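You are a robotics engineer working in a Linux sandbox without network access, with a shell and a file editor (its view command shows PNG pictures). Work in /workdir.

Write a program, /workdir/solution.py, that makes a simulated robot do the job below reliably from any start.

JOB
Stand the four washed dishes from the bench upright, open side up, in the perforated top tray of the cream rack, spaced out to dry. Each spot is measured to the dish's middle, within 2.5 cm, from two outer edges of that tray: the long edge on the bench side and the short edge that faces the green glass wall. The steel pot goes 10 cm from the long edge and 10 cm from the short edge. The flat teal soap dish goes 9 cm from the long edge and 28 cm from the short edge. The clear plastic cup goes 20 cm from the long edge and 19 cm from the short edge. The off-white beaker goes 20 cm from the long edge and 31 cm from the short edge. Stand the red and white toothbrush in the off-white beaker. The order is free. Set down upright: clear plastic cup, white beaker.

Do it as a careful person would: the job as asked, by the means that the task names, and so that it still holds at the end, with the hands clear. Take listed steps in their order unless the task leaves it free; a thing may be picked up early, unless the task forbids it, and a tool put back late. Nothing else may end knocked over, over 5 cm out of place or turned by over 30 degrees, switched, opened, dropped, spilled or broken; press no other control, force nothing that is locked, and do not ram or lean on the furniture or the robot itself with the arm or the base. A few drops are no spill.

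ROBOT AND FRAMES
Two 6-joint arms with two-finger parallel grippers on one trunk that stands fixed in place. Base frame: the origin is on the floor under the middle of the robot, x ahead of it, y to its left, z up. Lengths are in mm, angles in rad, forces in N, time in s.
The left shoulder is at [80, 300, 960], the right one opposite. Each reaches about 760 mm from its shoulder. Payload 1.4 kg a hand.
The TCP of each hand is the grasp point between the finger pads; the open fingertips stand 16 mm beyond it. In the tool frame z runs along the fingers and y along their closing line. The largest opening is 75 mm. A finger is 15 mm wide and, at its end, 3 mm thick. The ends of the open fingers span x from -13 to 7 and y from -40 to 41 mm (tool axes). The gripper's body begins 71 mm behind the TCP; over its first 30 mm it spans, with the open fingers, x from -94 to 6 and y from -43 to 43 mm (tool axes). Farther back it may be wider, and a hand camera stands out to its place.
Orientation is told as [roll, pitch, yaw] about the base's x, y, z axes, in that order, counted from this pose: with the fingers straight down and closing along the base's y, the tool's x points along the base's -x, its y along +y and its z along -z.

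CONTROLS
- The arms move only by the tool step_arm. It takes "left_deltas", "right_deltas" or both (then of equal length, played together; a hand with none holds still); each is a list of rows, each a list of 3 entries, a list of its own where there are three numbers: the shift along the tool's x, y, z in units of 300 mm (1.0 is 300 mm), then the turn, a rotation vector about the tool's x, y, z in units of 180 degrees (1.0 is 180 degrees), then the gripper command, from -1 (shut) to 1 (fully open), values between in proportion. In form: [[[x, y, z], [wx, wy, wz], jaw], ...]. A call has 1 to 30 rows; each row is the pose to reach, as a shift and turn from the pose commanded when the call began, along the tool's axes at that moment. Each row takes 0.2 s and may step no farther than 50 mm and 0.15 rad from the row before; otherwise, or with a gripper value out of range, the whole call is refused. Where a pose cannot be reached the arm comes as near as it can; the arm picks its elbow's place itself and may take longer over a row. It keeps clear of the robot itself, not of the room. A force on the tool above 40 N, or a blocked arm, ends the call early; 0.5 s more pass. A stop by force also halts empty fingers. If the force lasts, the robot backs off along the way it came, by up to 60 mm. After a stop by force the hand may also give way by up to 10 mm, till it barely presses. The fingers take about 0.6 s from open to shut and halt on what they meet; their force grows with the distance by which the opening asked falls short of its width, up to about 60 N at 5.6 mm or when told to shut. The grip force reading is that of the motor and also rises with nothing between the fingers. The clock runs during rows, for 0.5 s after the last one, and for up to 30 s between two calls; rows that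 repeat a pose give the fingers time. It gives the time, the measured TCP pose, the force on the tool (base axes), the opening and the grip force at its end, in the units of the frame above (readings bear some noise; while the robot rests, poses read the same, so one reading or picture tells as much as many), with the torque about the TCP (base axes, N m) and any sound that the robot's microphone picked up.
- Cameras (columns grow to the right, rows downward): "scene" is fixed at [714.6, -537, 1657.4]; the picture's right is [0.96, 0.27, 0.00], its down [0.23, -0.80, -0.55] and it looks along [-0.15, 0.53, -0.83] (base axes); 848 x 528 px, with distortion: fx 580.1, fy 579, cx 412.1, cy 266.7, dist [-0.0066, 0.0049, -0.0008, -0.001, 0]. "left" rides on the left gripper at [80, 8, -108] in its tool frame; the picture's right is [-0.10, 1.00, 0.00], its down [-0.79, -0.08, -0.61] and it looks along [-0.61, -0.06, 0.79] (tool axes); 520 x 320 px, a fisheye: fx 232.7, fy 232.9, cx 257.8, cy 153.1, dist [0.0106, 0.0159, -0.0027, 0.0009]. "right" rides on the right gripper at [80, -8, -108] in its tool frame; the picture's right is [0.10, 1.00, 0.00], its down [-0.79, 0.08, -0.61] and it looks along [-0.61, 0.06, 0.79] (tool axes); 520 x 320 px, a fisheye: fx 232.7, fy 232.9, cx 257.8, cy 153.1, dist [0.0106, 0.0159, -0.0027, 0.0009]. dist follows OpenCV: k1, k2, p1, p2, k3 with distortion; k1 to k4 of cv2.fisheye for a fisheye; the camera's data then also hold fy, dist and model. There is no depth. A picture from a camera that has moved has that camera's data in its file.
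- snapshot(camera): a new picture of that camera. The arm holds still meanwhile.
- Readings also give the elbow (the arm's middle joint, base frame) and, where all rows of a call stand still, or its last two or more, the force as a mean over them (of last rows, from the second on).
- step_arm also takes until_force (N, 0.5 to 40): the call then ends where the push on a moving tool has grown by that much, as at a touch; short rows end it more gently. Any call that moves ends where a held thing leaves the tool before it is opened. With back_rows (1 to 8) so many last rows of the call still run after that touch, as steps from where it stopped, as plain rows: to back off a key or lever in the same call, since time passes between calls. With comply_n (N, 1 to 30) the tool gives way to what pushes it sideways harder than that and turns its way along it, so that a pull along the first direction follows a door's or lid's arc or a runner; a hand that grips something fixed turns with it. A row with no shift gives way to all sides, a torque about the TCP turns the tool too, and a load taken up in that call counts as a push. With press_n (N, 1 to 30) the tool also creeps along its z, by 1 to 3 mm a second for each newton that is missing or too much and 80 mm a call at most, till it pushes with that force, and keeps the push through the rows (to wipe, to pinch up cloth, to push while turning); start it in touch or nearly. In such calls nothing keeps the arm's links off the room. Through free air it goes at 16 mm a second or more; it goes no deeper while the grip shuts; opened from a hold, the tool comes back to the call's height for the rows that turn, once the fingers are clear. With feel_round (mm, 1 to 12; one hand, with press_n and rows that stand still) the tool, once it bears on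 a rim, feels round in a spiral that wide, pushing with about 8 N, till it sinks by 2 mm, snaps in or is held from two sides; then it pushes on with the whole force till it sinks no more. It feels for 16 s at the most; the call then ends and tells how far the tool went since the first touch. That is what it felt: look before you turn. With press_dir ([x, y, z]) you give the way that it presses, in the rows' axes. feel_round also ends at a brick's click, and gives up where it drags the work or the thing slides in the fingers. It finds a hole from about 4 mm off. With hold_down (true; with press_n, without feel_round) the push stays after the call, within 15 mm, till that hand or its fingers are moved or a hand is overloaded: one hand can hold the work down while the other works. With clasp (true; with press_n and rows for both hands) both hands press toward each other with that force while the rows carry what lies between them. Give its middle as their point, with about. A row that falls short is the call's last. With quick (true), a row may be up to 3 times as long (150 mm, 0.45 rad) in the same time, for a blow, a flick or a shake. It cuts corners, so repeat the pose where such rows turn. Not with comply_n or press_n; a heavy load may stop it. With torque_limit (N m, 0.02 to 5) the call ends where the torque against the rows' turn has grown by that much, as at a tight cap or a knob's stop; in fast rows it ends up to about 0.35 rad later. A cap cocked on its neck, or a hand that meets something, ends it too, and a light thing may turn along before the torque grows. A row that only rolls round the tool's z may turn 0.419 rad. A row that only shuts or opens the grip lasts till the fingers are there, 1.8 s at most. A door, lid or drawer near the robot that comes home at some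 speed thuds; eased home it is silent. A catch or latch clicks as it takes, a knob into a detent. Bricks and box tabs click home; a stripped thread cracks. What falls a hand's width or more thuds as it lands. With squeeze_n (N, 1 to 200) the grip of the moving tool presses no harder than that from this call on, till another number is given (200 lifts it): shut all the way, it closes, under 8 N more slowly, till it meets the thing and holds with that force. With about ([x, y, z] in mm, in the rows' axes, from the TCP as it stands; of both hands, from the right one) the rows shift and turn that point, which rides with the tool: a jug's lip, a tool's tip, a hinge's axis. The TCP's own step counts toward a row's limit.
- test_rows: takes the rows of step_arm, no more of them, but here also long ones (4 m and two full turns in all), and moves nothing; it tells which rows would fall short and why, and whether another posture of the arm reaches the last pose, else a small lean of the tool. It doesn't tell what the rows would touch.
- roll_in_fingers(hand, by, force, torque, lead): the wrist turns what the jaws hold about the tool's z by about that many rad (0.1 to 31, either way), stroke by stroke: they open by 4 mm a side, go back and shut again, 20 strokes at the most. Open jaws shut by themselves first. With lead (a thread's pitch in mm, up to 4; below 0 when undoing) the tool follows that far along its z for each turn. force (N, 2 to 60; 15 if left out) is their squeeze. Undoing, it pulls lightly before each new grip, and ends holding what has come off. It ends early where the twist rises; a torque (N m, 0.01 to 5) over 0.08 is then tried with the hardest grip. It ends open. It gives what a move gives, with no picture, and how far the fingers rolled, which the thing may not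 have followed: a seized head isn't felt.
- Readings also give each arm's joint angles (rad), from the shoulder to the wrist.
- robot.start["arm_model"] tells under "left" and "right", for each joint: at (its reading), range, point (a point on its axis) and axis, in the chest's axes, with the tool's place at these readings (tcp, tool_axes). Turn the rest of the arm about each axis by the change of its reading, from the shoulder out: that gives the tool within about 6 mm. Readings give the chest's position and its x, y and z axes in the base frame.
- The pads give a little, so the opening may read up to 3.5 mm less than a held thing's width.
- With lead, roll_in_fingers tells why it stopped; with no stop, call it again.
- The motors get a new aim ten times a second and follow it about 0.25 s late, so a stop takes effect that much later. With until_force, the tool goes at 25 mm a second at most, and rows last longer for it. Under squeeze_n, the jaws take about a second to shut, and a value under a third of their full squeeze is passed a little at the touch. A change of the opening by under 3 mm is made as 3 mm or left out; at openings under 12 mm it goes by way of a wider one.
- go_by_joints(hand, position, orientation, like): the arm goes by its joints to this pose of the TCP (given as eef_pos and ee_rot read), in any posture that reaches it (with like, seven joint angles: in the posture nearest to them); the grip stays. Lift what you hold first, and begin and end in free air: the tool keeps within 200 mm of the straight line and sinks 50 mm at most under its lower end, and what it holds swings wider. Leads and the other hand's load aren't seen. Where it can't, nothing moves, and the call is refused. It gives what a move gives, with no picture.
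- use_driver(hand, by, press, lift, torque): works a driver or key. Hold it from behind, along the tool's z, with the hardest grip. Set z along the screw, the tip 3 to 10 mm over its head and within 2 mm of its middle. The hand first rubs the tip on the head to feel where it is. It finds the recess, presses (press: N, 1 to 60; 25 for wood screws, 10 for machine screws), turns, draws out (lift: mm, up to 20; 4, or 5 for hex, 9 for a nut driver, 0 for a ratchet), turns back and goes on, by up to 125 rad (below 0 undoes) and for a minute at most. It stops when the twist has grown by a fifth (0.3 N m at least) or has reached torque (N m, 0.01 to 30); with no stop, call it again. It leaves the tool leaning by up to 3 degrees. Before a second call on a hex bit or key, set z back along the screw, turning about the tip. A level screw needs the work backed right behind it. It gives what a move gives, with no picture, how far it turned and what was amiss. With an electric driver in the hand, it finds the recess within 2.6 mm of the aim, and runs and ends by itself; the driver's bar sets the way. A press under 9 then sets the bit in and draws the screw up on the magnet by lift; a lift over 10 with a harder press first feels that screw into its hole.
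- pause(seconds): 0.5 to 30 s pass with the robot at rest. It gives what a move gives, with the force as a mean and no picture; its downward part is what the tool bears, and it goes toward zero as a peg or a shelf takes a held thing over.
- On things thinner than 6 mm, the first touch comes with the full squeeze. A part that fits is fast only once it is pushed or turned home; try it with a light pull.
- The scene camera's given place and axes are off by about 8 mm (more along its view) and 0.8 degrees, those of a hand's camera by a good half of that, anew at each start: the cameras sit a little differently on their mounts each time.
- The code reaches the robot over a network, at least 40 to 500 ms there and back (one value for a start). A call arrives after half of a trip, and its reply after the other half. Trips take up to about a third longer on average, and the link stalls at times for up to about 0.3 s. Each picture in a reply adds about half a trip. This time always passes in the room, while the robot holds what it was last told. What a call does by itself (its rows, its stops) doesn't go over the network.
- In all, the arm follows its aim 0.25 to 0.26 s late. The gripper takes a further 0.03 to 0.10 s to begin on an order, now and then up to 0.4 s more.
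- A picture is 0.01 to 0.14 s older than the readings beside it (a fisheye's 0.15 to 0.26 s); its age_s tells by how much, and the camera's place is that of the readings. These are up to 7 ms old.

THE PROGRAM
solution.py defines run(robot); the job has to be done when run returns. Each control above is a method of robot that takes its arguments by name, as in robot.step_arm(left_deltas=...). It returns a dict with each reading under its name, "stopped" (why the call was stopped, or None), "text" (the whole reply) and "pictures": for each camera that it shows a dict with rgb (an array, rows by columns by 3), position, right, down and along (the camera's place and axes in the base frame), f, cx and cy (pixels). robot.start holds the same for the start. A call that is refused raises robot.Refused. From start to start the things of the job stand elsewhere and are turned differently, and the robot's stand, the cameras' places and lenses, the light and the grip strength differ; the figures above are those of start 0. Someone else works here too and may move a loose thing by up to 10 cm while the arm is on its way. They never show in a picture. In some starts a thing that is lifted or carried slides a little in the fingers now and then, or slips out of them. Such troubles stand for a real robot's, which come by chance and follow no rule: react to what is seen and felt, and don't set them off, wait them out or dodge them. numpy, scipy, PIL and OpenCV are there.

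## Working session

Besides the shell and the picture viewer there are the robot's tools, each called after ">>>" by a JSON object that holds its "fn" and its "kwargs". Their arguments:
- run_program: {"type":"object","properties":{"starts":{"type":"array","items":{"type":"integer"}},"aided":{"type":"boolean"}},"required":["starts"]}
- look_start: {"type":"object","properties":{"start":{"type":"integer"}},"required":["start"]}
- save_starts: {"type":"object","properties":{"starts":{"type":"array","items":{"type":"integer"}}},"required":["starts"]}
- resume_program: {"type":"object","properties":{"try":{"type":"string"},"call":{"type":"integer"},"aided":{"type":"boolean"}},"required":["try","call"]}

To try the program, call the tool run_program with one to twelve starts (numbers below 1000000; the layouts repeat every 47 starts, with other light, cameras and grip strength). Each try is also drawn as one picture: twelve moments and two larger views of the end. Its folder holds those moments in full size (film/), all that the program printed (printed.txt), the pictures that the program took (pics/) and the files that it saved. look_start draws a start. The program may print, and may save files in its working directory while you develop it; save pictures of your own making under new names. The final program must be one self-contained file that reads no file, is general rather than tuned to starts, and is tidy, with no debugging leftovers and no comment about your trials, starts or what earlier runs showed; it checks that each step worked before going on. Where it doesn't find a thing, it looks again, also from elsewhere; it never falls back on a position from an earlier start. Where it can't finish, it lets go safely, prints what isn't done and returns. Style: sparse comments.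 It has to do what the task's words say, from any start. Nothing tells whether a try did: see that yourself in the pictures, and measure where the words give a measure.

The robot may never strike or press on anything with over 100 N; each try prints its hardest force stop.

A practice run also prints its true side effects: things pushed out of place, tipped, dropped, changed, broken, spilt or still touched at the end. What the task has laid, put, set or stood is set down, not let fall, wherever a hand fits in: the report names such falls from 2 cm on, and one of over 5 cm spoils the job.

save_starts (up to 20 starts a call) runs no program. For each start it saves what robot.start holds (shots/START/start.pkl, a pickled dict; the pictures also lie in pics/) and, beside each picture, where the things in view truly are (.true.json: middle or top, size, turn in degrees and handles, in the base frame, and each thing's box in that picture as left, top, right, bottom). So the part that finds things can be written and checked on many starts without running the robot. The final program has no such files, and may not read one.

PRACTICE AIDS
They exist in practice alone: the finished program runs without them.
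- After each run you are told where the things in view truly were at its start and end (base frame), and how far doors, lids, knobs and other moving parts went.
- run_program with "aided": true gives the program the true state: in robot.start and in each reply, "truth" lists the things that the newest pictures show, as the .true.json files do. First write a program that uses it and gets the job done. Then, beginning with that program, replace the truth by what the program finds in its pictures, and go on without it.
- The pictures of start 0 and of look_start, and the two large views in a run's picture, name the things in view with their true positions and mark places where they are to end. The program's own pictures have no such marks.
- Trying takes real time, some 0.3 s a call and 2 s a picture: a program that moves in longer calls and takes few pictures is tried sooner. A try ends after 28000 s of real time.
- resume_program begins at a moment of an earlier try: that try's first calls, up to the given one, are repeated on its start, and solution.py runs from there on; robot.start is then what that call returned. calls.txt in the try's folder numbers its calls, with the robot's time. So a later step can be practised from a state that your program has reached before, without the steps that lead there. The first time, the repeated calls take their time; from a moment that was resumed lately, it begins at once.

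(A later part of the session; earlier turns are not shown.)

View /workdir/v/a.png

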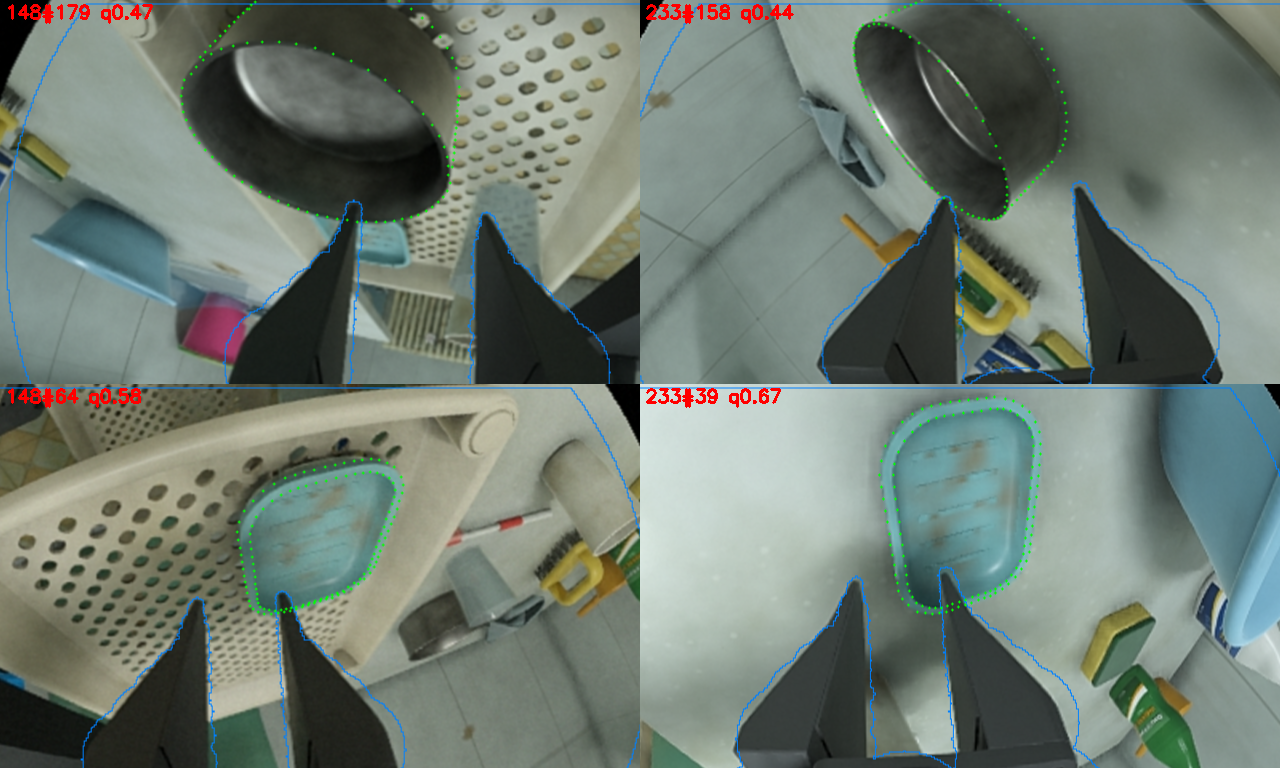

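```bash
cd /workdir && wc -l src/* && cat src/a_geometry.py src/b_camera.py src/c_things.py src/d_finding.py
```

```text
  160 src/a_geometry.py
  193 src/b_camera.py
  145 src/c_things.py
  102 src/d_finding.py
  156 src/e_arm.py
   64 src/f_room.py
  126 src/g_grasps.py
   47 src/h_calibration.py
  172 src/i_job.py
 1165 total
"""Stand the washed dishes in the rack's top tray and the toothbrush in the beaker.

The holes in the tray serve as a calibration target for the cameras and both arms. The things are found
by fitting their outlines to the pictures, and each grasp is chosen so that the hand is clear both where
it takes the thing and where it sets it down. Lengths are in mm; poses are 4x4 matrices in the base frame.
"""
import collections
import copy
import itertools

import cv2
import numpy as np
from scipy import ndimage
from scipy.optimize import least_squares
from scipy.spatial.transform import Rotation

X, Y, Z = range(3)
BENCH_Z, TRAY_Z, RIM_Z = 800.0, 820.0, 851.0
TRAY_HALF = np.array([133.0, 190.0])
BENCH_EDGE = 162.0
HOLE_PITCH = 10.5
HOLES = np.array([(i, j) for i in range(-9, 10) for j in range(-14, 15) if (i + j) % 2 == 0])


# ---------------------------------------------------------------- poses

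def shift(*xyz):
    offset = np.stack(np.broadcast_arrays(*xyz), -1) if len(xyz) == 3 else np.asarray(xyz[0], float)
    pose = np.tile(np.eye(4), offset.shape[:-1] + (1, 1))
    pose[..., :3, 3] = offset
    return pose


def turn(axis, angle):
    angle = np.asarray(angle, float)
    i, j = (axis + 1) % 3, (axis + 2) % 3
    pose = np.tile(np.eye(4), angle.shape + (1, 1))
    pose[..., i, i] = pose[..., j, j] = np.cos(angle)
    pose[..., j, i] = np.sin(angle)
    pose[..., i, j] = -np.sin(angle)
    return pose


def twist(vector):
    """The pose of a shift (first three entries) and a rotation vector (last three)."""
    pose = shift(vector[..., :3])
    pose[..., :3, :3] = Rotation.from_rotvec(vector[..., 3:]).as_matrix()
    return pose


def untwist(pose):
    return np.concatenate([pose[..., :3, 3], Rotation.from_matrix(pose[..., :3, :3]).as_rotvec()], -1)


def inverse(pose):
    back = np.tile(np.eye(4), pose.shape[:-2] + (1, 1))
    back[..., :3, :3] = np.swapaxes(pose[..., :3, :3], -1, -2)
    back[..., :3, 3] = -(back[..., :3, :3] @ pose[..., :3, 3:])[..., 0]
    return back


def apply(pose, points):
    return points @ np.swapaxes(pose[..., :3, :3], -1, -2) + pose[..., None, :3, 3]


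def origin(pose):
    return pose[..., :3, 3]


def heading(pose):
    return np.arctan2(pose[..., 1, 0], pose[..., 0, 0])


def norm(vectors):
    return np.sqrt((vectors * vectors).sum(-1))


def grid(*axes):
    return np.stack(np.meshgrid(*axes, indexing="ij"), -1).reshape(-1, len(axes)).astype(float)


# ---------------------------------------------------------------- arm model

UPPER_ARM, FOREARM, FOREARM_BEND = 264.0, np.hypot(245, 60), np.arctan2(60, 245)
FINGERS_DOWN = np.diag([-1.0, 1.0, -1.0, 1.0])
WRIST_TO_TOOL = turn(Y, np.pi / 2) @ shift(44, 0, 166.3)
JOINT_LOW = np.array([-2.3, -1.45, 0.42, -1.46, -1.44, -1.98])
JOINT_HIGH = np.array([2.3, 1.95, 2.95, 1.46, 1.44, 1.98])
OPEN = 75.0
TIP = 16.5


def link_frames(side, q):
    """Shoulder, elbow, forearm's end, wrist and tool for joints (swing, shoulder, elbow, pitch, yaw, roll)."""
    shoulder = shift(60, 300 * side, 960) @ turn(Z, q[..., 0]) @ shift(20, 0, 0) @ turn(Y, q[..., 1])
    elbow = shoulder @ shift(0, 0, UPPER_ARM) @ turn(Y, q[..., 2] - np.pi / 2)
    end = elbow @ shift(245, 0, 60) @ turn(Y, q[..., 3])
    wrist = end @ shift(74, 0, 0) @ turn(Z, q[..., 4]) @ turn(X, q[..., 5])
    return shoulder, elbow, end, wrist, wrist @ WRIST_TO_TOOL


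def forward(side, q):
    return link_frames(side, q)[-1]


def solve_joints(side, tool):
    """Joints for a tool pose; out of reach the elbow comes out nearly straight, which is past its limit."""
    wrist = tool @ inverse(WRIST_TO_TOOL)
    x, y, z = np.moveaxis(origin(wrist) - [60, 300 * side, 960], -1, 0)
    swing = np.arctan2(y, x)
    axes = turn(Z, -swing) @ wrist
    pitch = np.arctan2(-axes[..., 2, 0], axes[..., 0, 0])
    out, up = np.hypot(x, y) - 20 - 74 * np.cos(pitch), z + 74 * np.sin(pitch)
    bend = np.arccos(np.clip((out ** 2 + up ** 2 - UPPER_ARM ** 2 - FOREARM ** 2) / (2 * UPPER_ARM * FOREARM), -1, 0.993))
    shoulder = np.arctan2(out, up) - np.arctan2(FOREARM * np.sin(bend), UPPER_ARM + FOREARM * np.cos(bend))
    elbow = bend + FOREARM_BEND
    return np.stack([swing, shoulder, elbow, pitch - shoulder - elbow + np.pi / 2,
                     np.arcsin(np.clip(axes[..., 1, 0], -1, 1)), np.arctan2(-axes[..., 1, 2], axes[..., 1, 1])], -1)


def finger_balls():
    """Balls (x, y, z, radius) that fill one wedge-shaped finger, y counted from its pad."""
    balls = []
    for z in (15, 12, 8, 3, -3, -10, -18, -27, -37, -48):
        radius = np.interp(z, [-50, -10, TIP], [13.5, 3.0, 1.5])
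        pad = np.interp(z, [-55, -10], [3, 0])
        back = np.interp(z, [-48, -42, TIP], [-94, -63, -7])
        count = int((7 - back) / max(2.2 * radius, 6)) + 1
        balls += [(x, pad + radius, z, radius) for x in np.linspace(7 - radius, back + radius, count)]
    return np.array(balls)


FINGER = finger_balls()
PALM = np.array([(x, y, -74, 14) for x in (-81, -56, -32, -8) for y in (-32, 0, 32)]
                + [(-44, 0, -102, 30), (-44, 0, -135, 30), (-44, 0, -166, 34), (-82, 0, -95, 18)], float)


def hand_balls(side, gap, camera=True):
    finger = FINGER + [0, gap / 2, 0, 0]
    stalk = [(x, 5 * side, -122, 7) for x in (0, 16, 32, 48, 64)] + [(84, 8 * side, -121, 17)]
    return np.vstack([finger, finger * [1, -1, 1, 1], PALM] + ([stalk] if camera else []))


LINK_BALLS = [np.array(balls, float) for balls in (
    [(0, 0, z, 42) for z in (0, 55, 110, 165, 220, 264)],
    [(x, 0, min(x, 60), 38) for x in (45, 95, 145, 195)],
    [(0, 0, 0, 42), (74, 0, 55, 42)])]


def placed(pose, balls):
    radii = np.broadcast_to(balls[:, 3:], pose.shape[:-2] + (len(balls), 1))
    return np.concatenate([apply(pose, balls[:, :3]), radii], -1)


def arm_balls(side, q, gap, upper_arm=False):
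    frames = link_frames(side, q)
    parts = [placed(frame, balls) for frame, balls in zip(frames, LINK_BALLS)][0 if upper_arm else 1:]
    return np.concatenate(parts + [placed(frames[-1], hand_balls(side, gap))], -2)


# ---------------------------------------------------------------- pictures

WALLS = np.vstack([grid(np.linspace(-132, 132, 34), [-189, 189], np.arange(-9, 27, 7), [5]),
                   grid([-132, 132], np.linspace(-189, 189, 48), np.arange(-9, 27, 7), [5])])


class View:
    """A picture with its camera. Channels: log brightness, warmth and greenness."""

    def __init__(self, picture):
        self.pose = shift(picture["position"])
        axes = np.array([picture["right"], picture["down"], picture["along"]], float).T
        self.pose[:3, :3] = Rotation.from_matrix(axes).as_matrix()
        self.focal = np.array([picture["f"], picture.get("fy", picture["f"])])
        self.centre = np.array([picture["cx"], picture["cy"]])
        self.dist = np.array(picture["dist"], float)
        self.fisheye = picture["model"] == "fisheye"
        red, green, blue = np.moveaxis(np.log(picture["rgb"].astype(np.float32) + 12), -1, 0)
        self.channels = np.dstack([(red + green + blue) / 3, red - blue, green - (red + blue) / 2])
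        self.edge_maps = {}
        self.clear = np.zeros(red.shape, np.uint8)
        self.clear[2:-2, 2:-2] = 1
        if self.fisheye:
            rows, columns = np.indices(red.shape)
            self.clear[np.hypot(columns - self.centre[0], rows - self.centre[1]) > 1.08 * self.focal[0]] = 0

    def at(self, pose):
        view = copy.copy(self)
        view.pose = pose
        return view

    def project(self, points):
        local = (points - origin(self.pose)) @ self.pose[:3, :3]
        x, y, z = np.moveaxis(local, -1, 0)
        if self.fisheye:
            off_axis = np.hypot(x, y) + 1e-9
            angle = np.minimum(np.arctan2(off_axis, z), 1.6)
            scale = angle * np.polyval([*self.dist[::-1], 1], angle * angle) / off_axis
            return np.stack([x * scale, y * scale], -1) * self.focal + self.centre
        k1, k2, p1, p2, k3 = self.dist
        x, y = (np.clip(value / np.maximum(z, 1), -1.5, 1.5) for value in (x, y))
        r2 = x * x + y * y
        scale = np.polyval([k3, k2, k1, 1], r2)
        return np.stack([x * scale + 2 * p1 * x * y + p2 * (r2 + 2 * x * x),
                         y * scale + 2 * p2 * x * y + p1 * (r2 + 2 * y * y)], -1) * self.focal + self.centre

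    def sample(self, image, pixels):
        flat = pixels.reshape(-1, pixels.shape[-2], 2).astype(np.float32)
        values = cv2.remap(image, flat, None, cv2.INTER_LINEAR)
        return values.reshape(pixels.shape[:-1] + image.shape[2:])

    def edges(self, blur, shading):
        """Gradients across and down the picture, scaled so that every clear edge peaks near one."""
        if (blur, shading) not in self.edge_maps:
            smooth = cv2.GaussianBlur(self.channels, (0, 0), blur) * np.float32([shading, 2.5, 2])
            across, down = (cv2.Sobel(smooth, -1, *order, scale=1 / 8) for order in ((1, 0), (0, 1)))
            window = np.ones((2 * round(2 * blur) + 1,) * 2, np.uint8)
            scale = cv2.dilate(np.sqrt((across ** 2 + down ** 2).sum(-1)), window)[..., None] + 0.022 / blur
            self.edge_maps[blur, shading] = across / scale, down / scale
        return self.edge_maps[blur, shading]

    def sees(self, points):
        return self.sample(self.clear, self.project(points)) > 0

    def hide(self, balls, margin=2.0):
        """Leave out the part of the picture that these balls cover."""
        self.clear = self.clear.copy()
        local = apply(inverse(self.pose), balls[:, :3])
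        size = self.focal[0] * (1.25 * balls[:, 3] + margin) / (norm(local) if self.fisheye else local[:, Z])
        for pixel, radius, depth in zip(self.project(balls[:, :3]), size, local[:, Z]):
            if depth > 20:
                cv2.circle(self.clear, tuple(np.round(pixel).astype(int).tolist()), int(radius + 1), 0, -1)
        return self

    def hide_thing(self, thing, pose):
        self.clear = self.clear.copy()
        outline = cv2.convexHull(self.project(apply(pose, thing.balls[:, :3])).round().astype(np.int32))
        cv2.fillConvexPoly(self.clear, outline, 0)
        cv2.polylines(self.clear, [outline], True, 0, 7)
        return self

    def facing(self, target, tray, things):
        """A copy without the tray's walls and the things that stand in front of this point."""
        view, eye = self.at(self.pose), origin(self.pose)
        walls = placed(tray, WALLS)
        view.hide(walls[norm(walls[:, :3] - eye) < norm(target - eye) - 10], 0.5)
        for thing, pose in things.items():
            if norm(apply(pose, thing.anchor[None])[0] - eye) < norm(target - eye):
                view.hide_thing(thing, pose)
        return view


# ---------------------------------------------------------------- the tray as a calibration target

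def dark_spots(view, tray, reach):
    """Centres, in the plane of the tray's floor, of the round dark spots within reach of its middle."""
    steps = np.arange(-reach, reach + 1.0)
    pixels = view.project(apply(tray, grid(steps, steps, [0]))).reshape(len(steps), len(steps), 2)
    plane = view.sample(view.channels[..., 0] - 0.3 * view.channels[..., 1], pixels)
    fine = cv2.GaussianBlur(plane, (0, 0), 2.3)
    depth = cv2.GaussianBlur(plane, (0, 0), 5) - fine
    xx, yy, xy = (cv2.Sobel(fine, -1, *order) for order in ((0, 2), (2, 0), (1, 1)))
    is_round = np.hypot(xx - yy, 2 * xy) < 0.55 * (xx + yy)
    peaks = (depth == ndimage.maximum_filter(depth, 9)) & (depth > 0.015) & is_round
    i, j = np.nonzero((peaks & (view.sample(view.clear, pixels) > 0))[1:-1, 1:-1]) + np.ones((2, 1), int)

    def vertex(before, after):
        return (before - after) / (2 * (before + after - 2 * depth[i, j]) - 1e-9)

    return np.stack([steps[i] + vertex(depth[i - 1, j], depth[i + 1, j]),
                     steps[j] + vertex(depth[i, j - 1], depth[i, j + 1]), 0 * i], -1)


def nearest_holes(spots):
    diagonal = np.round(spots[:, :2] @ [[1, 1], [1, -1]] / (2 * HOLE_PITCH))
    holes = diagonal @ [[1, 1], [1, -1]]
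    return holes, norm(spots[:, :2] - holes * HOLE_PITCH)


def on_floor(holes):
    return np.c_[holes * HOLE_PITCH, np.zeros(len(holes))]


def register(view, tray):
    """The camera's pose in the tray's frame and the number of holes that speak for it, or None."""
    spots = dark_spots(view, tray, 235)
    if len(spots) < 40:
        return None
    apart = norm(spots[:, None] - spots)
    in_lattice = (abs(apart - 1.41 * HOLE_PITCH) < 2.8).sum(1) >= 4
    seed = np.argmax((apart[:, in_lattice] < 45).sum(1) * in_lattice - 0.04 * norm(spots))
    given = view.at(inverse(tray) @ view.pose)
    pixels, rays = given.project(spots), spots - origin(given.pose)
    start = shift(on_floor(nearest_holes(spots)[0])[seed] - spots[seed]) @ given.pose
    rays = rays @ start[:3, :3]

    def pairs(change):
        pose = start @ twist(change)
        down = rays @ pose[:3, :3].T
        return nearest_holes(origin(pose) - down * (pose[Z, 3] / down[:, Z:]))

    spread = np.array([8, 8, 12, 0.015, 0.015, 0.015]) * (4 if view.fisheye else 1)
    change = np.zeros(6)
    for radius in (25, 35, 50, 70, 100, 150, 500, 500):
        holes, miss = pairs(change)
        used = (apart[seed] < radius) & (miss < (4 if radius < 60 else 2.5))
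        if used.sum() < 4:
            return None
        change = least_squares(
            lambda c: np.r_[2 * (view.at(start @ twist(c)).project(on_floor(holes[used])) - pixels[used]).ravel(),
                            c / spread], change, loss="soft_l1", x_scale=spread).x
    holes, miss = pairs(change)
    found = {tuple(hole) for hole in holes[miss < 2].astype(int)}

    def support(step):
        """The lattice repeats, so its outermost rows have to tell which hole is which."""
        pose = shift(*step * HOLE_PITCH, 0) @ start @ twist(change)
        floor = on_floor(HOLES)
        at_rim = floor + (origin(pose) - floor) * (RIM_Z - TRAY_Z) / pose[Z, 3]
        visible = view.at(pose).sees(floor) & (abs(at_rim[:, :2]) < TRAY_HALF - 8).all(1)
        hit = np.array([tuple(hole) in found for hole in HOLES - step])
        return hit.sum() - 0.6 * (visible & ~hit).sum(), pose

    steps = [np.array(step) for step in itertools.product(range(-5, 6), repeat=2) if sum(step) % 2 == 0]
    votes, pose = max(map(support, steps), key=lambda result: result[0])
    return (pose, votes) if votes > 60 else None


def find_tray(view):
    """The tray's pose: its x points across the long edge to the bench, its y away from the green wall."""
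    area = shift(430, 0, TRAY_Z)
    spots = dark_spots(view, area, 430)[:, :2]
    links = spots[:, None] - spots
    neighbours = abs(norm(links) - 1.41 * HOLE_PITCH) < 1.3
    inner = neighbours.sum(1) >= 4
    if inner.sum() < 20:
        return None
    links = links[inner][neighbours[inner]]
    yaw = np.angle(-np.exp(4j * np.arctan2(links[:, 1], links[:, 0])).sum()) / 4
    middle = area @ shift(*np.median(spots[inner], 0), 0)
    fits = []
    for quarter in (-1, 0, 1):
        guess = middle @ turn(Z, yaw + quarter * np.pi / 2)
        fit = register(view, guess) if guess[:2, X] @ origin(guess)[:2] > 0 else None
        if fit:
            fits.append(fit)
    if not fits:
        return None
    seen = view.pose @ inverse(max(fits, key=lambda fit: fit[1])[0])
    ray = origin(seen) - origin(view.pose)
    return shift(origin(seen) + ray * (TRAY_Z - seen[Z, 3]) / ray[Z]) @ turn(Z, heading(seen))


# ---------------------------------------------------------------- the things

RUN = 4


class Tub:
    """An open vessel. Its plan is a rectangle (half sides: core) grown by a radius; its origin is under its middle."""

    shading = 1.0

    def __init__(self, name, height, top, foot, lip, spot, tint, squeeze, core=(0, 0)):
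        self.name, self.height, self.top, self.foot, self.lip = name, height, top, foot, lip
        self.spot, self.tint, self.squeeze, self.core = spot, tint, squeeze, np.array(core, float)
        self.is_round = not any(core)
        self.flare = np.arctan2(top - foot, height)
        self.anchor = np.array([0, 0, height / 2])
        self.size = top + norm(self.core)
        self.body = np.vstack([self.ring(12, share * self.radius(z), z)[0] for share in (0.3, 0.7)
                               for z in (0.3 * height, 0.75 * height)])
        shell = [self.ring(24, self.radius(z) - 3, z)[0] for z in np.linspace(3, height - 3, 2 + int(height > 30))]
        self.balls = np.c_[np.vstack(shell), np.full(24 * len(shell), 3.0)]

    def radius(self, z):
        return self.foot + (self.top - self.foot) * np.clip(z / self.height, 0, 1)

    def ring(self, count, radius, z):
        """Points round the vessel and the outward directions there."""
        angle = (np.arange(count) + 0.5) * 2 * np.pi / count
        far = np.stack([np.cos(angle), np.sin(angle)], -1) * (self.core + self.top) * 1.1
        core = np.clip(far, -self.core, self.core)
        outward = (far - core) / norm(far - core)[:, None]
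        return np.c_[core + radius * outward, np.full(count, z)], np.c_[outward, np.zeros(count)]

    def outline(self, eye):
        """Runs of points on the edges seen from the eye, and their directions, in the vessel's frame."""
        rim, outward = (part.reshape(-1, RUN, 3) for part in self.ring(64, self.top, self.height))
        foot = self.ring(64, self.foot, 1.0)[0].reshape(-1, RUN, 3)
        facing = ((eye - rim) * (outward - [0, 0, np.tan(self.flare)])).sum((1, 2)) > 0
        along = np.cross([0, 0, 1], outward)
        if not self.is_round:
            near = ((eye - rim) * outward).sum((1, 2)) > 0
            outer = np.where(near[:, None, None], rim - [0, 0, 4], rim - [0, 0, 1.5])
            return np.vstack([outer, rim - self.lip * outward - [0, 0, 1]]), np.vstack([along, along])
        points = [rim - facing[:, None, None] * self.lip * outward, foot[facing]]
        directions = [along, along[facing]]
        grazing = self.foot + eye[Z] * np.tan(self.flare)
        if norm(eye[:2]) > 1.05 * abs(grazing):
            for sign in (-1, 1):
                angle = np.arctan2(eye[Y], eye[X]) + sign * np.arccos(grazing / norm(eye[:2]))
                z = np.linspace(0.1, 0.92, 3 * RUN) * self.height
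                side = np.stack([self.radius(z) * np.cos(angle), self.radius(z) * np.sin(angle), z], -1)
                points.append(side.reshape(-1, RUN, 3))
                directions.append(np.gradient(side, axis=0).reshape(-1, RUN, 3))
        return np.vstack(points), np.vstack(directions)

    def distance(self, points, hollow=False):
        beside = norm(np.maximum(abs(points[..., :2]) - self.core, 0)) - self.radius(points[..., Z])
        if hollow:
            beside = np.where(points[..., Z] > 3, abs(beside + self.lip / 2) - self.lip / 2, beside)
        above = abs(points[..., Z] - self.height / 2) - self.height / 2
        return np.hypot(np.maximum(beside, 0), np.maximum(above, 0)) + np.minimum(np.maximum(beside, above), 0)


class Brush:
    """The toothbrush lying along x, head at -x; its origin is under its middle."""

    name, is_round, height, size, shading, squeeze = "toothbrush", False, 10.0, 88.0, 0.4, 25
    axis_z = 4.7
    anchor = np.array([14.5, 0, axis_z])
    body = np.vstack([grid(np.linspace(0, 29, 8), [0], [axis_z]), grid(np.linspace(-83, -63, 6), [2], [axis_z])])
    balls = np.c_[grid(np.linspace(-82, 83, 16), [0], [axis_z]), np.full(16, axis_z)]

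    @staticmethod
    def tint(light, warm, green):
        return ramp(warm, 0.03, 0.15) * ramp(-green, 0.04, 0.14)

    def outline(self, eye):
        across = np.array([0, self.axis_z - eye[Z], eye[Y]])
        across /= norm(across)
        points, directions = [], []
        for start, end, aside, radius in ((-84, -62, 4, 7), (-55, -8, 0, 3), (0, 13, 0, 4.7), (17, 30, 0, 4.7), (38, 82, 0, 4.5)):
            for sign in (-1, 1):
                points.append(grid(np.linspace(start, end, RUN), [aside], [self.axis_z]) + sign * radius * across)
                directions.append(np.tile([1.0, 0, 0], (RUN, 1)))
        for x in (-87, -59, -3, 32, 87):
            points.append([x, 0, self.axis_z] + np.linspace(-2.5, 2.5, RUN)[:, None] * across)
            directions.append(np.tile(across, (RUN, 1)))
        return np.array(points), np.array(directions)

    def distance(self, points, hollow=False):
        return norm(np.maximum(abs(points - [0, 0, self.axis_z]) - [82, 0, 0], 0)) - 6


class Clutter:
    """Stands for whatever may be on the bench or in the tray without having been seen."""

    size = 50.0

    def distance(self, points):
        return points[..., Z] - 2 * self.size


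class Fingers:
    """The open fingers as the hand's own camera sees them, in the tool's frame."""

    shading = 1.0
    corners = np.array([(-55, 3.7, -34.5), (-34, 1.9, -12), (-7, 0.7, TIP), (7, 0.3, TIP), (7, 2.2, TIP),
                        (7, 7.3, -13.5), (7, 18.8, -40.5), (7, 22.6, -50.5)]) + [0, OPEN / 2, 0]

    def outline(self, eye):
        points = self.corners[:-1, None] + np.linspace(0.15, 0.85, RUN)[:, None] * np.diff(self.corners, axis=0)[:, None]
        points = np.vstack([points, points * [1, -1, 1]])
        directions = np.gradient(points, axis=1)
        return points, directions / norm(directions)[..., None]


def ramp(value, low, high):
    return np.clip((value - low) / (high - low), 0, 1)


def dark_steel(light, warm, green):
    return ramp(-light, 0.25, 0.55) * ramp(warm, -0.03, 0.01) * ramp(-warm, -0.2, -0.12) * ramp(-green, -0.08, -0.04)


def teal(light, warm, green):
    return ramp(-warm, 0.1, 0.18) * ramp(green, 0.02, 0.05) * ramp(warm, -0.55, -0.42)


def faint_blue(light, warm, green):
    return ramp(-warm, 0.015, 0.045) * ramp(warm, -0.18, -0.12)


def off_white(light, warm, green):
    return ramp(warm, 0.03, 0.08) * ramp(-warm, -0.35, -0.25) * ramp(green, -0.02, 0.01)


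POT = Tub("steel pot", 51.5, 68, 64, 1.5, (100, 100), dark_steel, squeeze=50)
DISH = Tub("soap dish", 17, 30, 24, 5, (90, 280), teal, squeeze=25, core=(12.7, 31.8))
CUP = Tub("clear cup", 70.5, 30.5, 22.3, 0.5, (200, 190), faint_blue, squeeze=7)
BEAKER = Tub("beaker", 84.5, 29, 26.3, 1.5, (200, 310), off_white, squeeze=15)
BRUSH = Brush()
THINGS = (DISH, CUP, BEAKER, BRUSH, POT)
UNSEEN = {Clutter(): shift(0, 0, BENCH_Z)}


# ---------------------------------------------------------------- finding things

COARSE, FINE = 2.0, 0.9
Fit = collections.namedtuple("Fit", "pose quality seen")


def edge_fit(view, thing, trials, blur):
    """For trial poses near the first: the summed support of the outline's runs, and how many are in view."""
    pose = trials[0]
    points, directions = thing.outline(origin(inverse(pose) @ view.pose))
    flat = points.reshape(-1, 3)
    along = view.project(apply(pose, flat + 0.3 * directions.reshape(-1, 3))) - view.project(apply(pose, flat))
    along = (along / (norm(along)[:, None] + 1e-9)).astype(np.float32)
    pixels = view.project(apply(trials, flat))
    across, down = (view.sample(image, pixels) for image in view.edges(blur, thing.shading))
    runs = (len(trials), -1, RUN, 3)
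    normal = norm((across * along[:, 1:] - down * along[:, :1]).reshape(runs).mean(2))
    tangent = norm((across * along[:, :1] + down * along[:, 1:]).reshape(runs)).mean(2)
    seen = view.sample(view.clear, pixels).reshape(runs[:3]).min(2)
    return (np.maximum(normal - 0.5 * tangent, 0) * seen).sum(1), seen.sum(1)


def tint_map(view, thing):
    return thing.tint(*np.moveaxis(cv2.GaussianBlur(view.channels, (0, 0), 1.0) - view.bench, -1, 0)).astype(np.float32)


def tint_fit(view, tint, thing, trials):
    pixels = view.project(apply(trials, thing.body))
    seen = view.sample(view.clear, pixels)
    return (view.sample(tint, pixels) * seen).sum(1) / (seen.sum(1) + 1)


def fit(views, thing, pose, spread, tints=None, pivot=None, firmness=0.01):
    """The pose near the given one whose outline fits best. Spread: shifts and turns about the pivot frame.

    Gives the pose, the support of its outline (0 to 1) and the number of the outline's runs in view.
    """
    spread = np.asarray(spread, float)
    free = np.flatnonzero(spread)
    if pivot is None:
        pivot = shift(apply(pose, thing.anchor[None])[0])
    inner = inverse(pivot) @ pose

    def poses(samples):
        changes = np.zeros((len(samples), 6))
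        changes[:, free] = samples * spread[free]
        return pivot @ twist(changes) @ inner

    def support(trials, blur):
        total, seen = sum(np.array(edge_fit(view, thing, trials, blur)) for view in views)
        return (total + 0.3) / (seen + 2), seen

    random = np.random.default_rng(0)
    samples = np.vstack([np.zeros(len(free)), random.normal(size=(600 * len(free), len(free)))])
    for step in range(5 + 2 * len(free)):
        trials = poses(samples)
        merit = support(trials, COARSE if step < 1 + len(free) // 2 else FINE)[0] - firmness * (samples ** 2).sum(1)
        for view, tint in zip(views, tints or ()):
            merit += 0.3 * tint_fit(view, tint, thing, trials) / len(views)
        elite = samples[np.argsort(-merit)[:10 * len(free)]]
        a, b, c = elite[(random.random((3, 70 * len(free))) ** 2 * len(elite)).astype(int)]
        samples = np.vstack([elite, a + 0.5 * (b - c) * random.random((len(a), 1))
                             + 0.2 * 0.7 ** step * random.normal(size=a.shape)])
    final = poses(samples[:1])
    quality, seen = support(final, FINE)
    return Fit(final[0], quality[0], int(seen[0]))


def bench_colour(view, tray):
    points = apply(tray, grid(np.arange(BENCH_EDGE + 10, 460, 8), np.arange(-330, 420, 8), [BENCH_Z - TRAY_Z]))
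    pixels = view.project(points)[view.sees(points)]
    return np.median(view.sample(view.channels, pixels), 0) if len(pixels) > 50 else np.median(view.channels, (0, 1))


def search(view, thing, tint, cells):
    """Where among these level poses the thing may stand, as (merit, pose), the best first."""
    at_anchor = shift(-thing.anchor * [1, 1, 0])
    if thing is BRUSH:
        cells = cells[view.sample(tint * view.clear, view.project(origin(cells) + [0, 0, BRUSH.axis_z])[None])[0] > 0.3]
    else:
        cells = cells[tint_fit(view, tint, thing, cells) > (0.2 if thing.is_round else 0.6)]
    turns = turn(Z, np.arange(1 if thing.is_round else 90 if thing is BRUSH else 20) * np.pi / (45 if thing is BRUSH else 20))
    tiles = np.floor(origin(cells)[:, :2] / 60) @ [1, 100]
    rough = []
    for tile, spin in itertools.product(np.unique(tiles), turns):
        trials = cells[tiles == tile] @ spin @ at_anchor
        trials = np.roll(trials, len(trials) // 2, 0)
        total, seen = edge_fit(view, thing, trials, COARSE)
        merit = (total + 0.3) / (seen + 2) * np.sqrt(tint_fit(view, tint, thing, trials))
        rough.append((merit.max(), trials[merit.argmax()]))
    results = []
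    for _, guess in sorted(rough, key=lambda result: -result[0]):
        if len(results) < 3 and all(norm(origin(guess) - origin(pose)) > 12 for _, pose in results):
            pose, quality, _ = fit([view], thing, guess, (3, 3, 0, 0, 0, 0 if thing.is_round else 0.05), [tint])
            results.append((quality * np.sqrt(tint_fit(view, tint, thing, pose[None])[0]), pose))
    return sorted(results, key=lambda result: -result[0])


def bench_cells(tray):
    return tray @ shift(grid(np.arange(BENCH_EDGE, 540, 4), np.arange(-450, 560, 4), [BENCH_Z - TRAY_Z]))
```

```bash
cd /workdir && cat src/e_arm.py src/f_room.py
```

```text
# ---------------------------------------------------------------- moving an arm

class Setback(Exception):
    """A step did not work out; the job goes on from a fresh look."""


PADS = np.array([[-5.0, -40, -12], [-5, 40, -12]])
FRICTION = np.radians([0.14, 0.2, 0.25, 0.22, 0.2, 0.2])
FRICTION_PER_TORQUE = np.radians([0, 0.05, 0.03, 0.05, 0, 0])


def gravity_torques(side, q):
    frames = link_frames(side, q)
    out = np.stack([np.cos(q[..., 0]), np.sin(q[..., 0]), 0 * q[..., 0]], -1)
    shoulder, elbow, end, _, hand = ((origin(frame) * out).sum(-1) / 100
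                                     for frame in frames[:-1] + (frames[-1] @ shift(-40, 0, -110),))
    return np.stack([0 * hand, 1.2 * elbow + 0.9 * end + hand - 3.1 * shoulder, 0.9 * end + hand - 1.9 * elbow,
                     hand - end, 0 * hand, 0 * hand], -1)


def joint_errors(side, q, errors):
    """How far the true joints lie from their readings: six offsets, and three joints that flex under gravity."""
    return errors[:6] + np.r_[0, errors[6:9], 0, 0] * gravity_torques(side, q)


class Arm:
    """One arm, moved in true joint angles. Its commands lead the aim by the joints' friction and by their sag."""

    def __init__(self, robot, name, side):
        self.robot, self.name, self.side = robot, name, side
        self.reading = robot.start
        self.errors = np.zeros(15)
        view = View(robot.start["pictures"][name])
        self.given_mount = inverse(self.read_pose()) @ view.pose
        fingers = fit([view.at(self.given_mount)], Fingers(), np.eye(4), (3, 3, 6, 0.006, 0.006, 0.006),
                      pivot=self.given_mount, firmness=0.005).pose
        self.pads_in_view = apply(inverse(self.given_mount) @ fingers, PADS)
        self.opening = OPEN
        self.lead, self.sag = np.zeros(6), np.zeros(6)
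        self.command = self.read_aim = solve_joints(side, self.read_pose())

    def read_pose(self):
        pose = shift(self.reading[self.name + "_eef_pos"])
        pose[:3, :3] = Rotation.from_euler("xyz", self.reading[self.name + "_ee_rot"]).as_matrix()
        return pose @ FINGERS_DOWN

    def true_joints(self, read):
        return read + joint_errors(self.side, read, self.errors)

    def read_joints(self, true):
        return true - joint_errors(self.side, true, self.errors)

    @property
    def aim(self):
        return self.true_joints(self.read_aim)

    @property
    def joints(self):
        return self.true_joints(solve_joints(self.side, self.read_pose()))

    @property
    def tool(self):
        return forward(self.side, self.joints)

    @property
    def miss(self):
        return origin(self.tool) - origin(forward(self.side, self.aim))

    @property
    def mount(self):
        return self.given_mount @ twist(self.errors[9:])

    @property
    def gap(self):
        return self.reading[self.name + "_finger_gap"]

    def margin(self, q):
        """The angle left to the nearest joint limit."""
        read = self.read_joints(q)
        return np.minimum(read - JOINT_LOW, JOINT_HIGH - read).min(-1)

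    def friction(self):
        return FRICTION + FRICTION_PER_TORQUE * abs(gravity_torques(self.side, self.read_aim))

    def look(self):
        view = View(self.robot.snapshot(camera=self.name)["pictures"][self.name])
        view.joints = solve_joints(self.side, view.pose @ inverse(self.given_mount))
        view.tool = forward(self.side, self.true_joints(view.joints))
        view.pose = view.tool @ self.mount
        return view.hide(placed(view.tool, hand_balls(self.side, self.gap, camera=False)), 0.5)

    def send(self, commands, openings, **options):
        for first in range(0, len(commands), 30):
            part = commands[first:first + 30]
            steps = untwist(inverse(forward(self.side, self.command)) @ forward(self.side, part))
            rows = [[(step[:3] / 300).tolist(), (step[3:] / np.pi).tolist(), float(2 * opening / OPEN - 1)]
                    for step, opening in zip(steps, openings[first:])]
            self.reading = self.robot.step_arm(**{self.name + "_deltas": rows}, **options)
            self.command = part[-1]
            expected = forward(self.side, self.command - self.lead - self.sag)
            if self.reading["stopped"] or norm(origin(self.read_pose()) - origin(expected)) > 40:
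                self.stay()
                self.command = self.read_aim + self.lead + self.sag
                raise Setback(f"the {self.name} arm was stopped: {self.reading['stopped'] or 'it fell short'}")

    def stay(self):
        """Take the place where the tool has got to as the aim."""
        self.read_aim = solve_joints(self.side, self.read_pose())

    def follow(self, path, pace=36.0, correct=True):
        """Go through these joint angles by at most pace mm a row, making up for the last miss unless in touch."""
        if correct:
            error = self.aim - self.joints
            lead = np.clip(self.lead + error, -self.friction(), self.friction())
            self.lead, self.sag = lead, np.clip(self.sag + self.lead + error - lead, -0.06, 0.06)
        commands = [self.command]
        for aim in np.clip(self.read_joints(np.array(path)), JOINT_LOW - 0.04, JOINT_HIGH + 0.04):
            change, self.read_aim = aim - self.read_aim, aim
            self.lead = np.clip(self.lead + 2 * change, -self.friction(), self.friction())
            commands.append(np.clip(aim + self.lead + self.sag, JOINT_LOW - 0.06, JOINT_HIGH + 0.06))
        poses = forward(self.side, np.array(commands))
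        steps = untwist(inverse(poses[:-1]) @ poses[1:])
        effort = np.r_[0, np.cumsum(np.maximum(norm(steps[:, :3]), 280 * norm(steps[:, 3:])) / pace + 1e-6)]
        marks = np.linspace(0, effort[-1], int(effort[-1]) + 2)[1:]
        self.send(np.stack([np.interp(marks, effort, column) for column in np.transpose(commands)], -1),
                  np.full(len(marks), self.opening))

    def settle(self, tolerance=2.0):
        for _ in range(3):
            if norm(self.miss) > tolerance:
                self.follow([self.aim])

    def glide(self, tool, pace=12.0, correct=True):
        """Move the tool to this pose on a straight line."""
        start = forward(self.side, self.aim)
        path = solve_joints(self.side, start @ twist(np.linspace(0, 1, 9)[1:, None] * untwist(inverse(start) @ tool)))
        if self.margin(path).min() < -0.2 or norm(origin(forward(self.side, path[-1])) - origin(tool)) > 8:
            raise Setback(f"the {self.name} arm cannot reach that far")
        self.follow(path, pace, correct)

    def touch_down(self, tool, beyond):
        """Come down to this pose, and up to so much lower, until the tool is held up."""
        self.glide(shift(0, 0, 7) @ tool, 8)
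        self.settle()
        for depth in np.arange(0, beyond + 0.1, 3.5):
            self.glide(shift(0, 0, -depth) @ tool, 4, correct=False)
            if self.miss[Z] > 3.5:
                break
        self.stay()
        self.follow([self.aim], correct=False)

    def grip(self, opening, rows=1, **options):
        self.opening = opening
        self.send(np.tile(self.command, (rows, 1)), np.linspace(min(self.gap, OPEN), opening, rows + 1)[1:], **options)


# ---------------------------------------------------------------- keeping clear

def box_distance(points, low, high):
    outside = np.maximum(low - points, points - high)
    return norm(np.maximum(outside, 0)) + np.minimum(outside.max(-1), 0)


def clearance(balls, tray, things, sink=0.0):
    """The least room round each set of balls. Sink lowers bench and tray for fingertips and for what they hold."""
    room = np.full(balls.shape[:-1], 60.0)
    near = balls[..., Z] - balls[..., 3] < max([900] + [pose[Z, 3] + 2 * thing.size for thing, pose in things.items()]) + 60
    points, radius = balls[near][:, :3], balls[near][:, 3]
    local = apply(inverse(tray), points) + [0, 0, TRAY_Z]
    across, height = abs(local[:, :2]), local[:, Z]
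    edge = (across - TRAY_HALF).max(1)
    fence = np.minimum(abs(edge) - 5, norm(across - (TRAY_HALF - 16)) - 15)
    floors = np.minimum(np.hypot(np.maximum(BENCH_EDGE - local[:, X], 0), np.maximum(height - BENCH_Z, 0))
                        + np.minimum(height - BENCH_Z, 0), np.maximum(edge, height - TRAY_Z))
    distances = [floors + sink * (radius < 10),
                 np.hypot(np.maximum(fence, 0), np.maximum(height - RIM_Z, 0)) + np.minimum(np.maximum(fence, height - RIM_Z), 0),
                 box_distance(points, [-60, -425, 0], [178, 425, 872])]
    distances += [thing.distance(apply(inverse(pose), points)) for thing, pose in things.items()]
    room[near] = np.min(distances, 0) - radius
    return room.min(-1)


def route(arm, goal, tray, things, load=None, margin=30.0):
    """A path in joint space that keeps clear, and keeps a load (thing, its pose in the hand) low and level."""
    share = np.linspace(0, 1, 25)
    line = arm.aim + share[:, None] * (goal - arm.aim)
    arcs = np.sin(np.pi * share[:, None] * [1, 2, 3])
    scale = np.array([0.5, 0.7, 0.8, 1.2, 1, 1]) / np.array([[1], [2], [3]])

    def room(q):
        balls = arm_balls(arm.side, q, max(arm.gap, arm.opening))
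        if load:
            balls = np.concatenate([balls, placed(forward(arm.side, q) @ load[1], load[0].balls)], -2)
        return clearance(balls, tray, things)

    ends = room(line[[0, -1]])
    wanted = np.minimum(margin, np.minimum(ends[0] + 120 * share, ends[1] + 120 * (1 - share)))
    limit = min(0, arm.margin(line[[0, -1]]).min())

    def cost(bends):
        q = line + arcs @ (bends * scale)
        total = (np.maximum(wanted - room(q), 0) ** 2).sum(1) / 40 + 30 * (bends ** 2).sum((1, 2))
        if load:
            carried = forward(arm.side, q) @ load[1]
            total += carried[..., Z, 3].mean(1) / 10 + 30 * (1 - carried[..., Z, Z]).mean(1) * (load[0] is not BRUSH)
        return total + 500 * np.maximum(limit - arm.margin(q), 0).sum(1)

    random = np.random.default_rng(0)
    best = np.zeros((1, 3, 6))
    if load or (room(line) < wanted - 1e-6).any():
        for step in range(14):
            a, b, c = best[random.integers(len(best), size=(3, 50))]
            trials = np.vstack([best, a + 0.5 * (b - c) + 0.2 * 0.78 ** step * random.normal(size=a.shape)])
            best = trials[np.argsort(cost(trials))[:6]]
    path = line + arcs @ (best[0] * scale)
    if (room(path) < np.minimum(wanted - 12, 6)).any() or arm.margin(path).min() < limit - 0.03:
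        raise Setback(f"there is no clear way for the {arm.name} arm")
    return path[1:]
```

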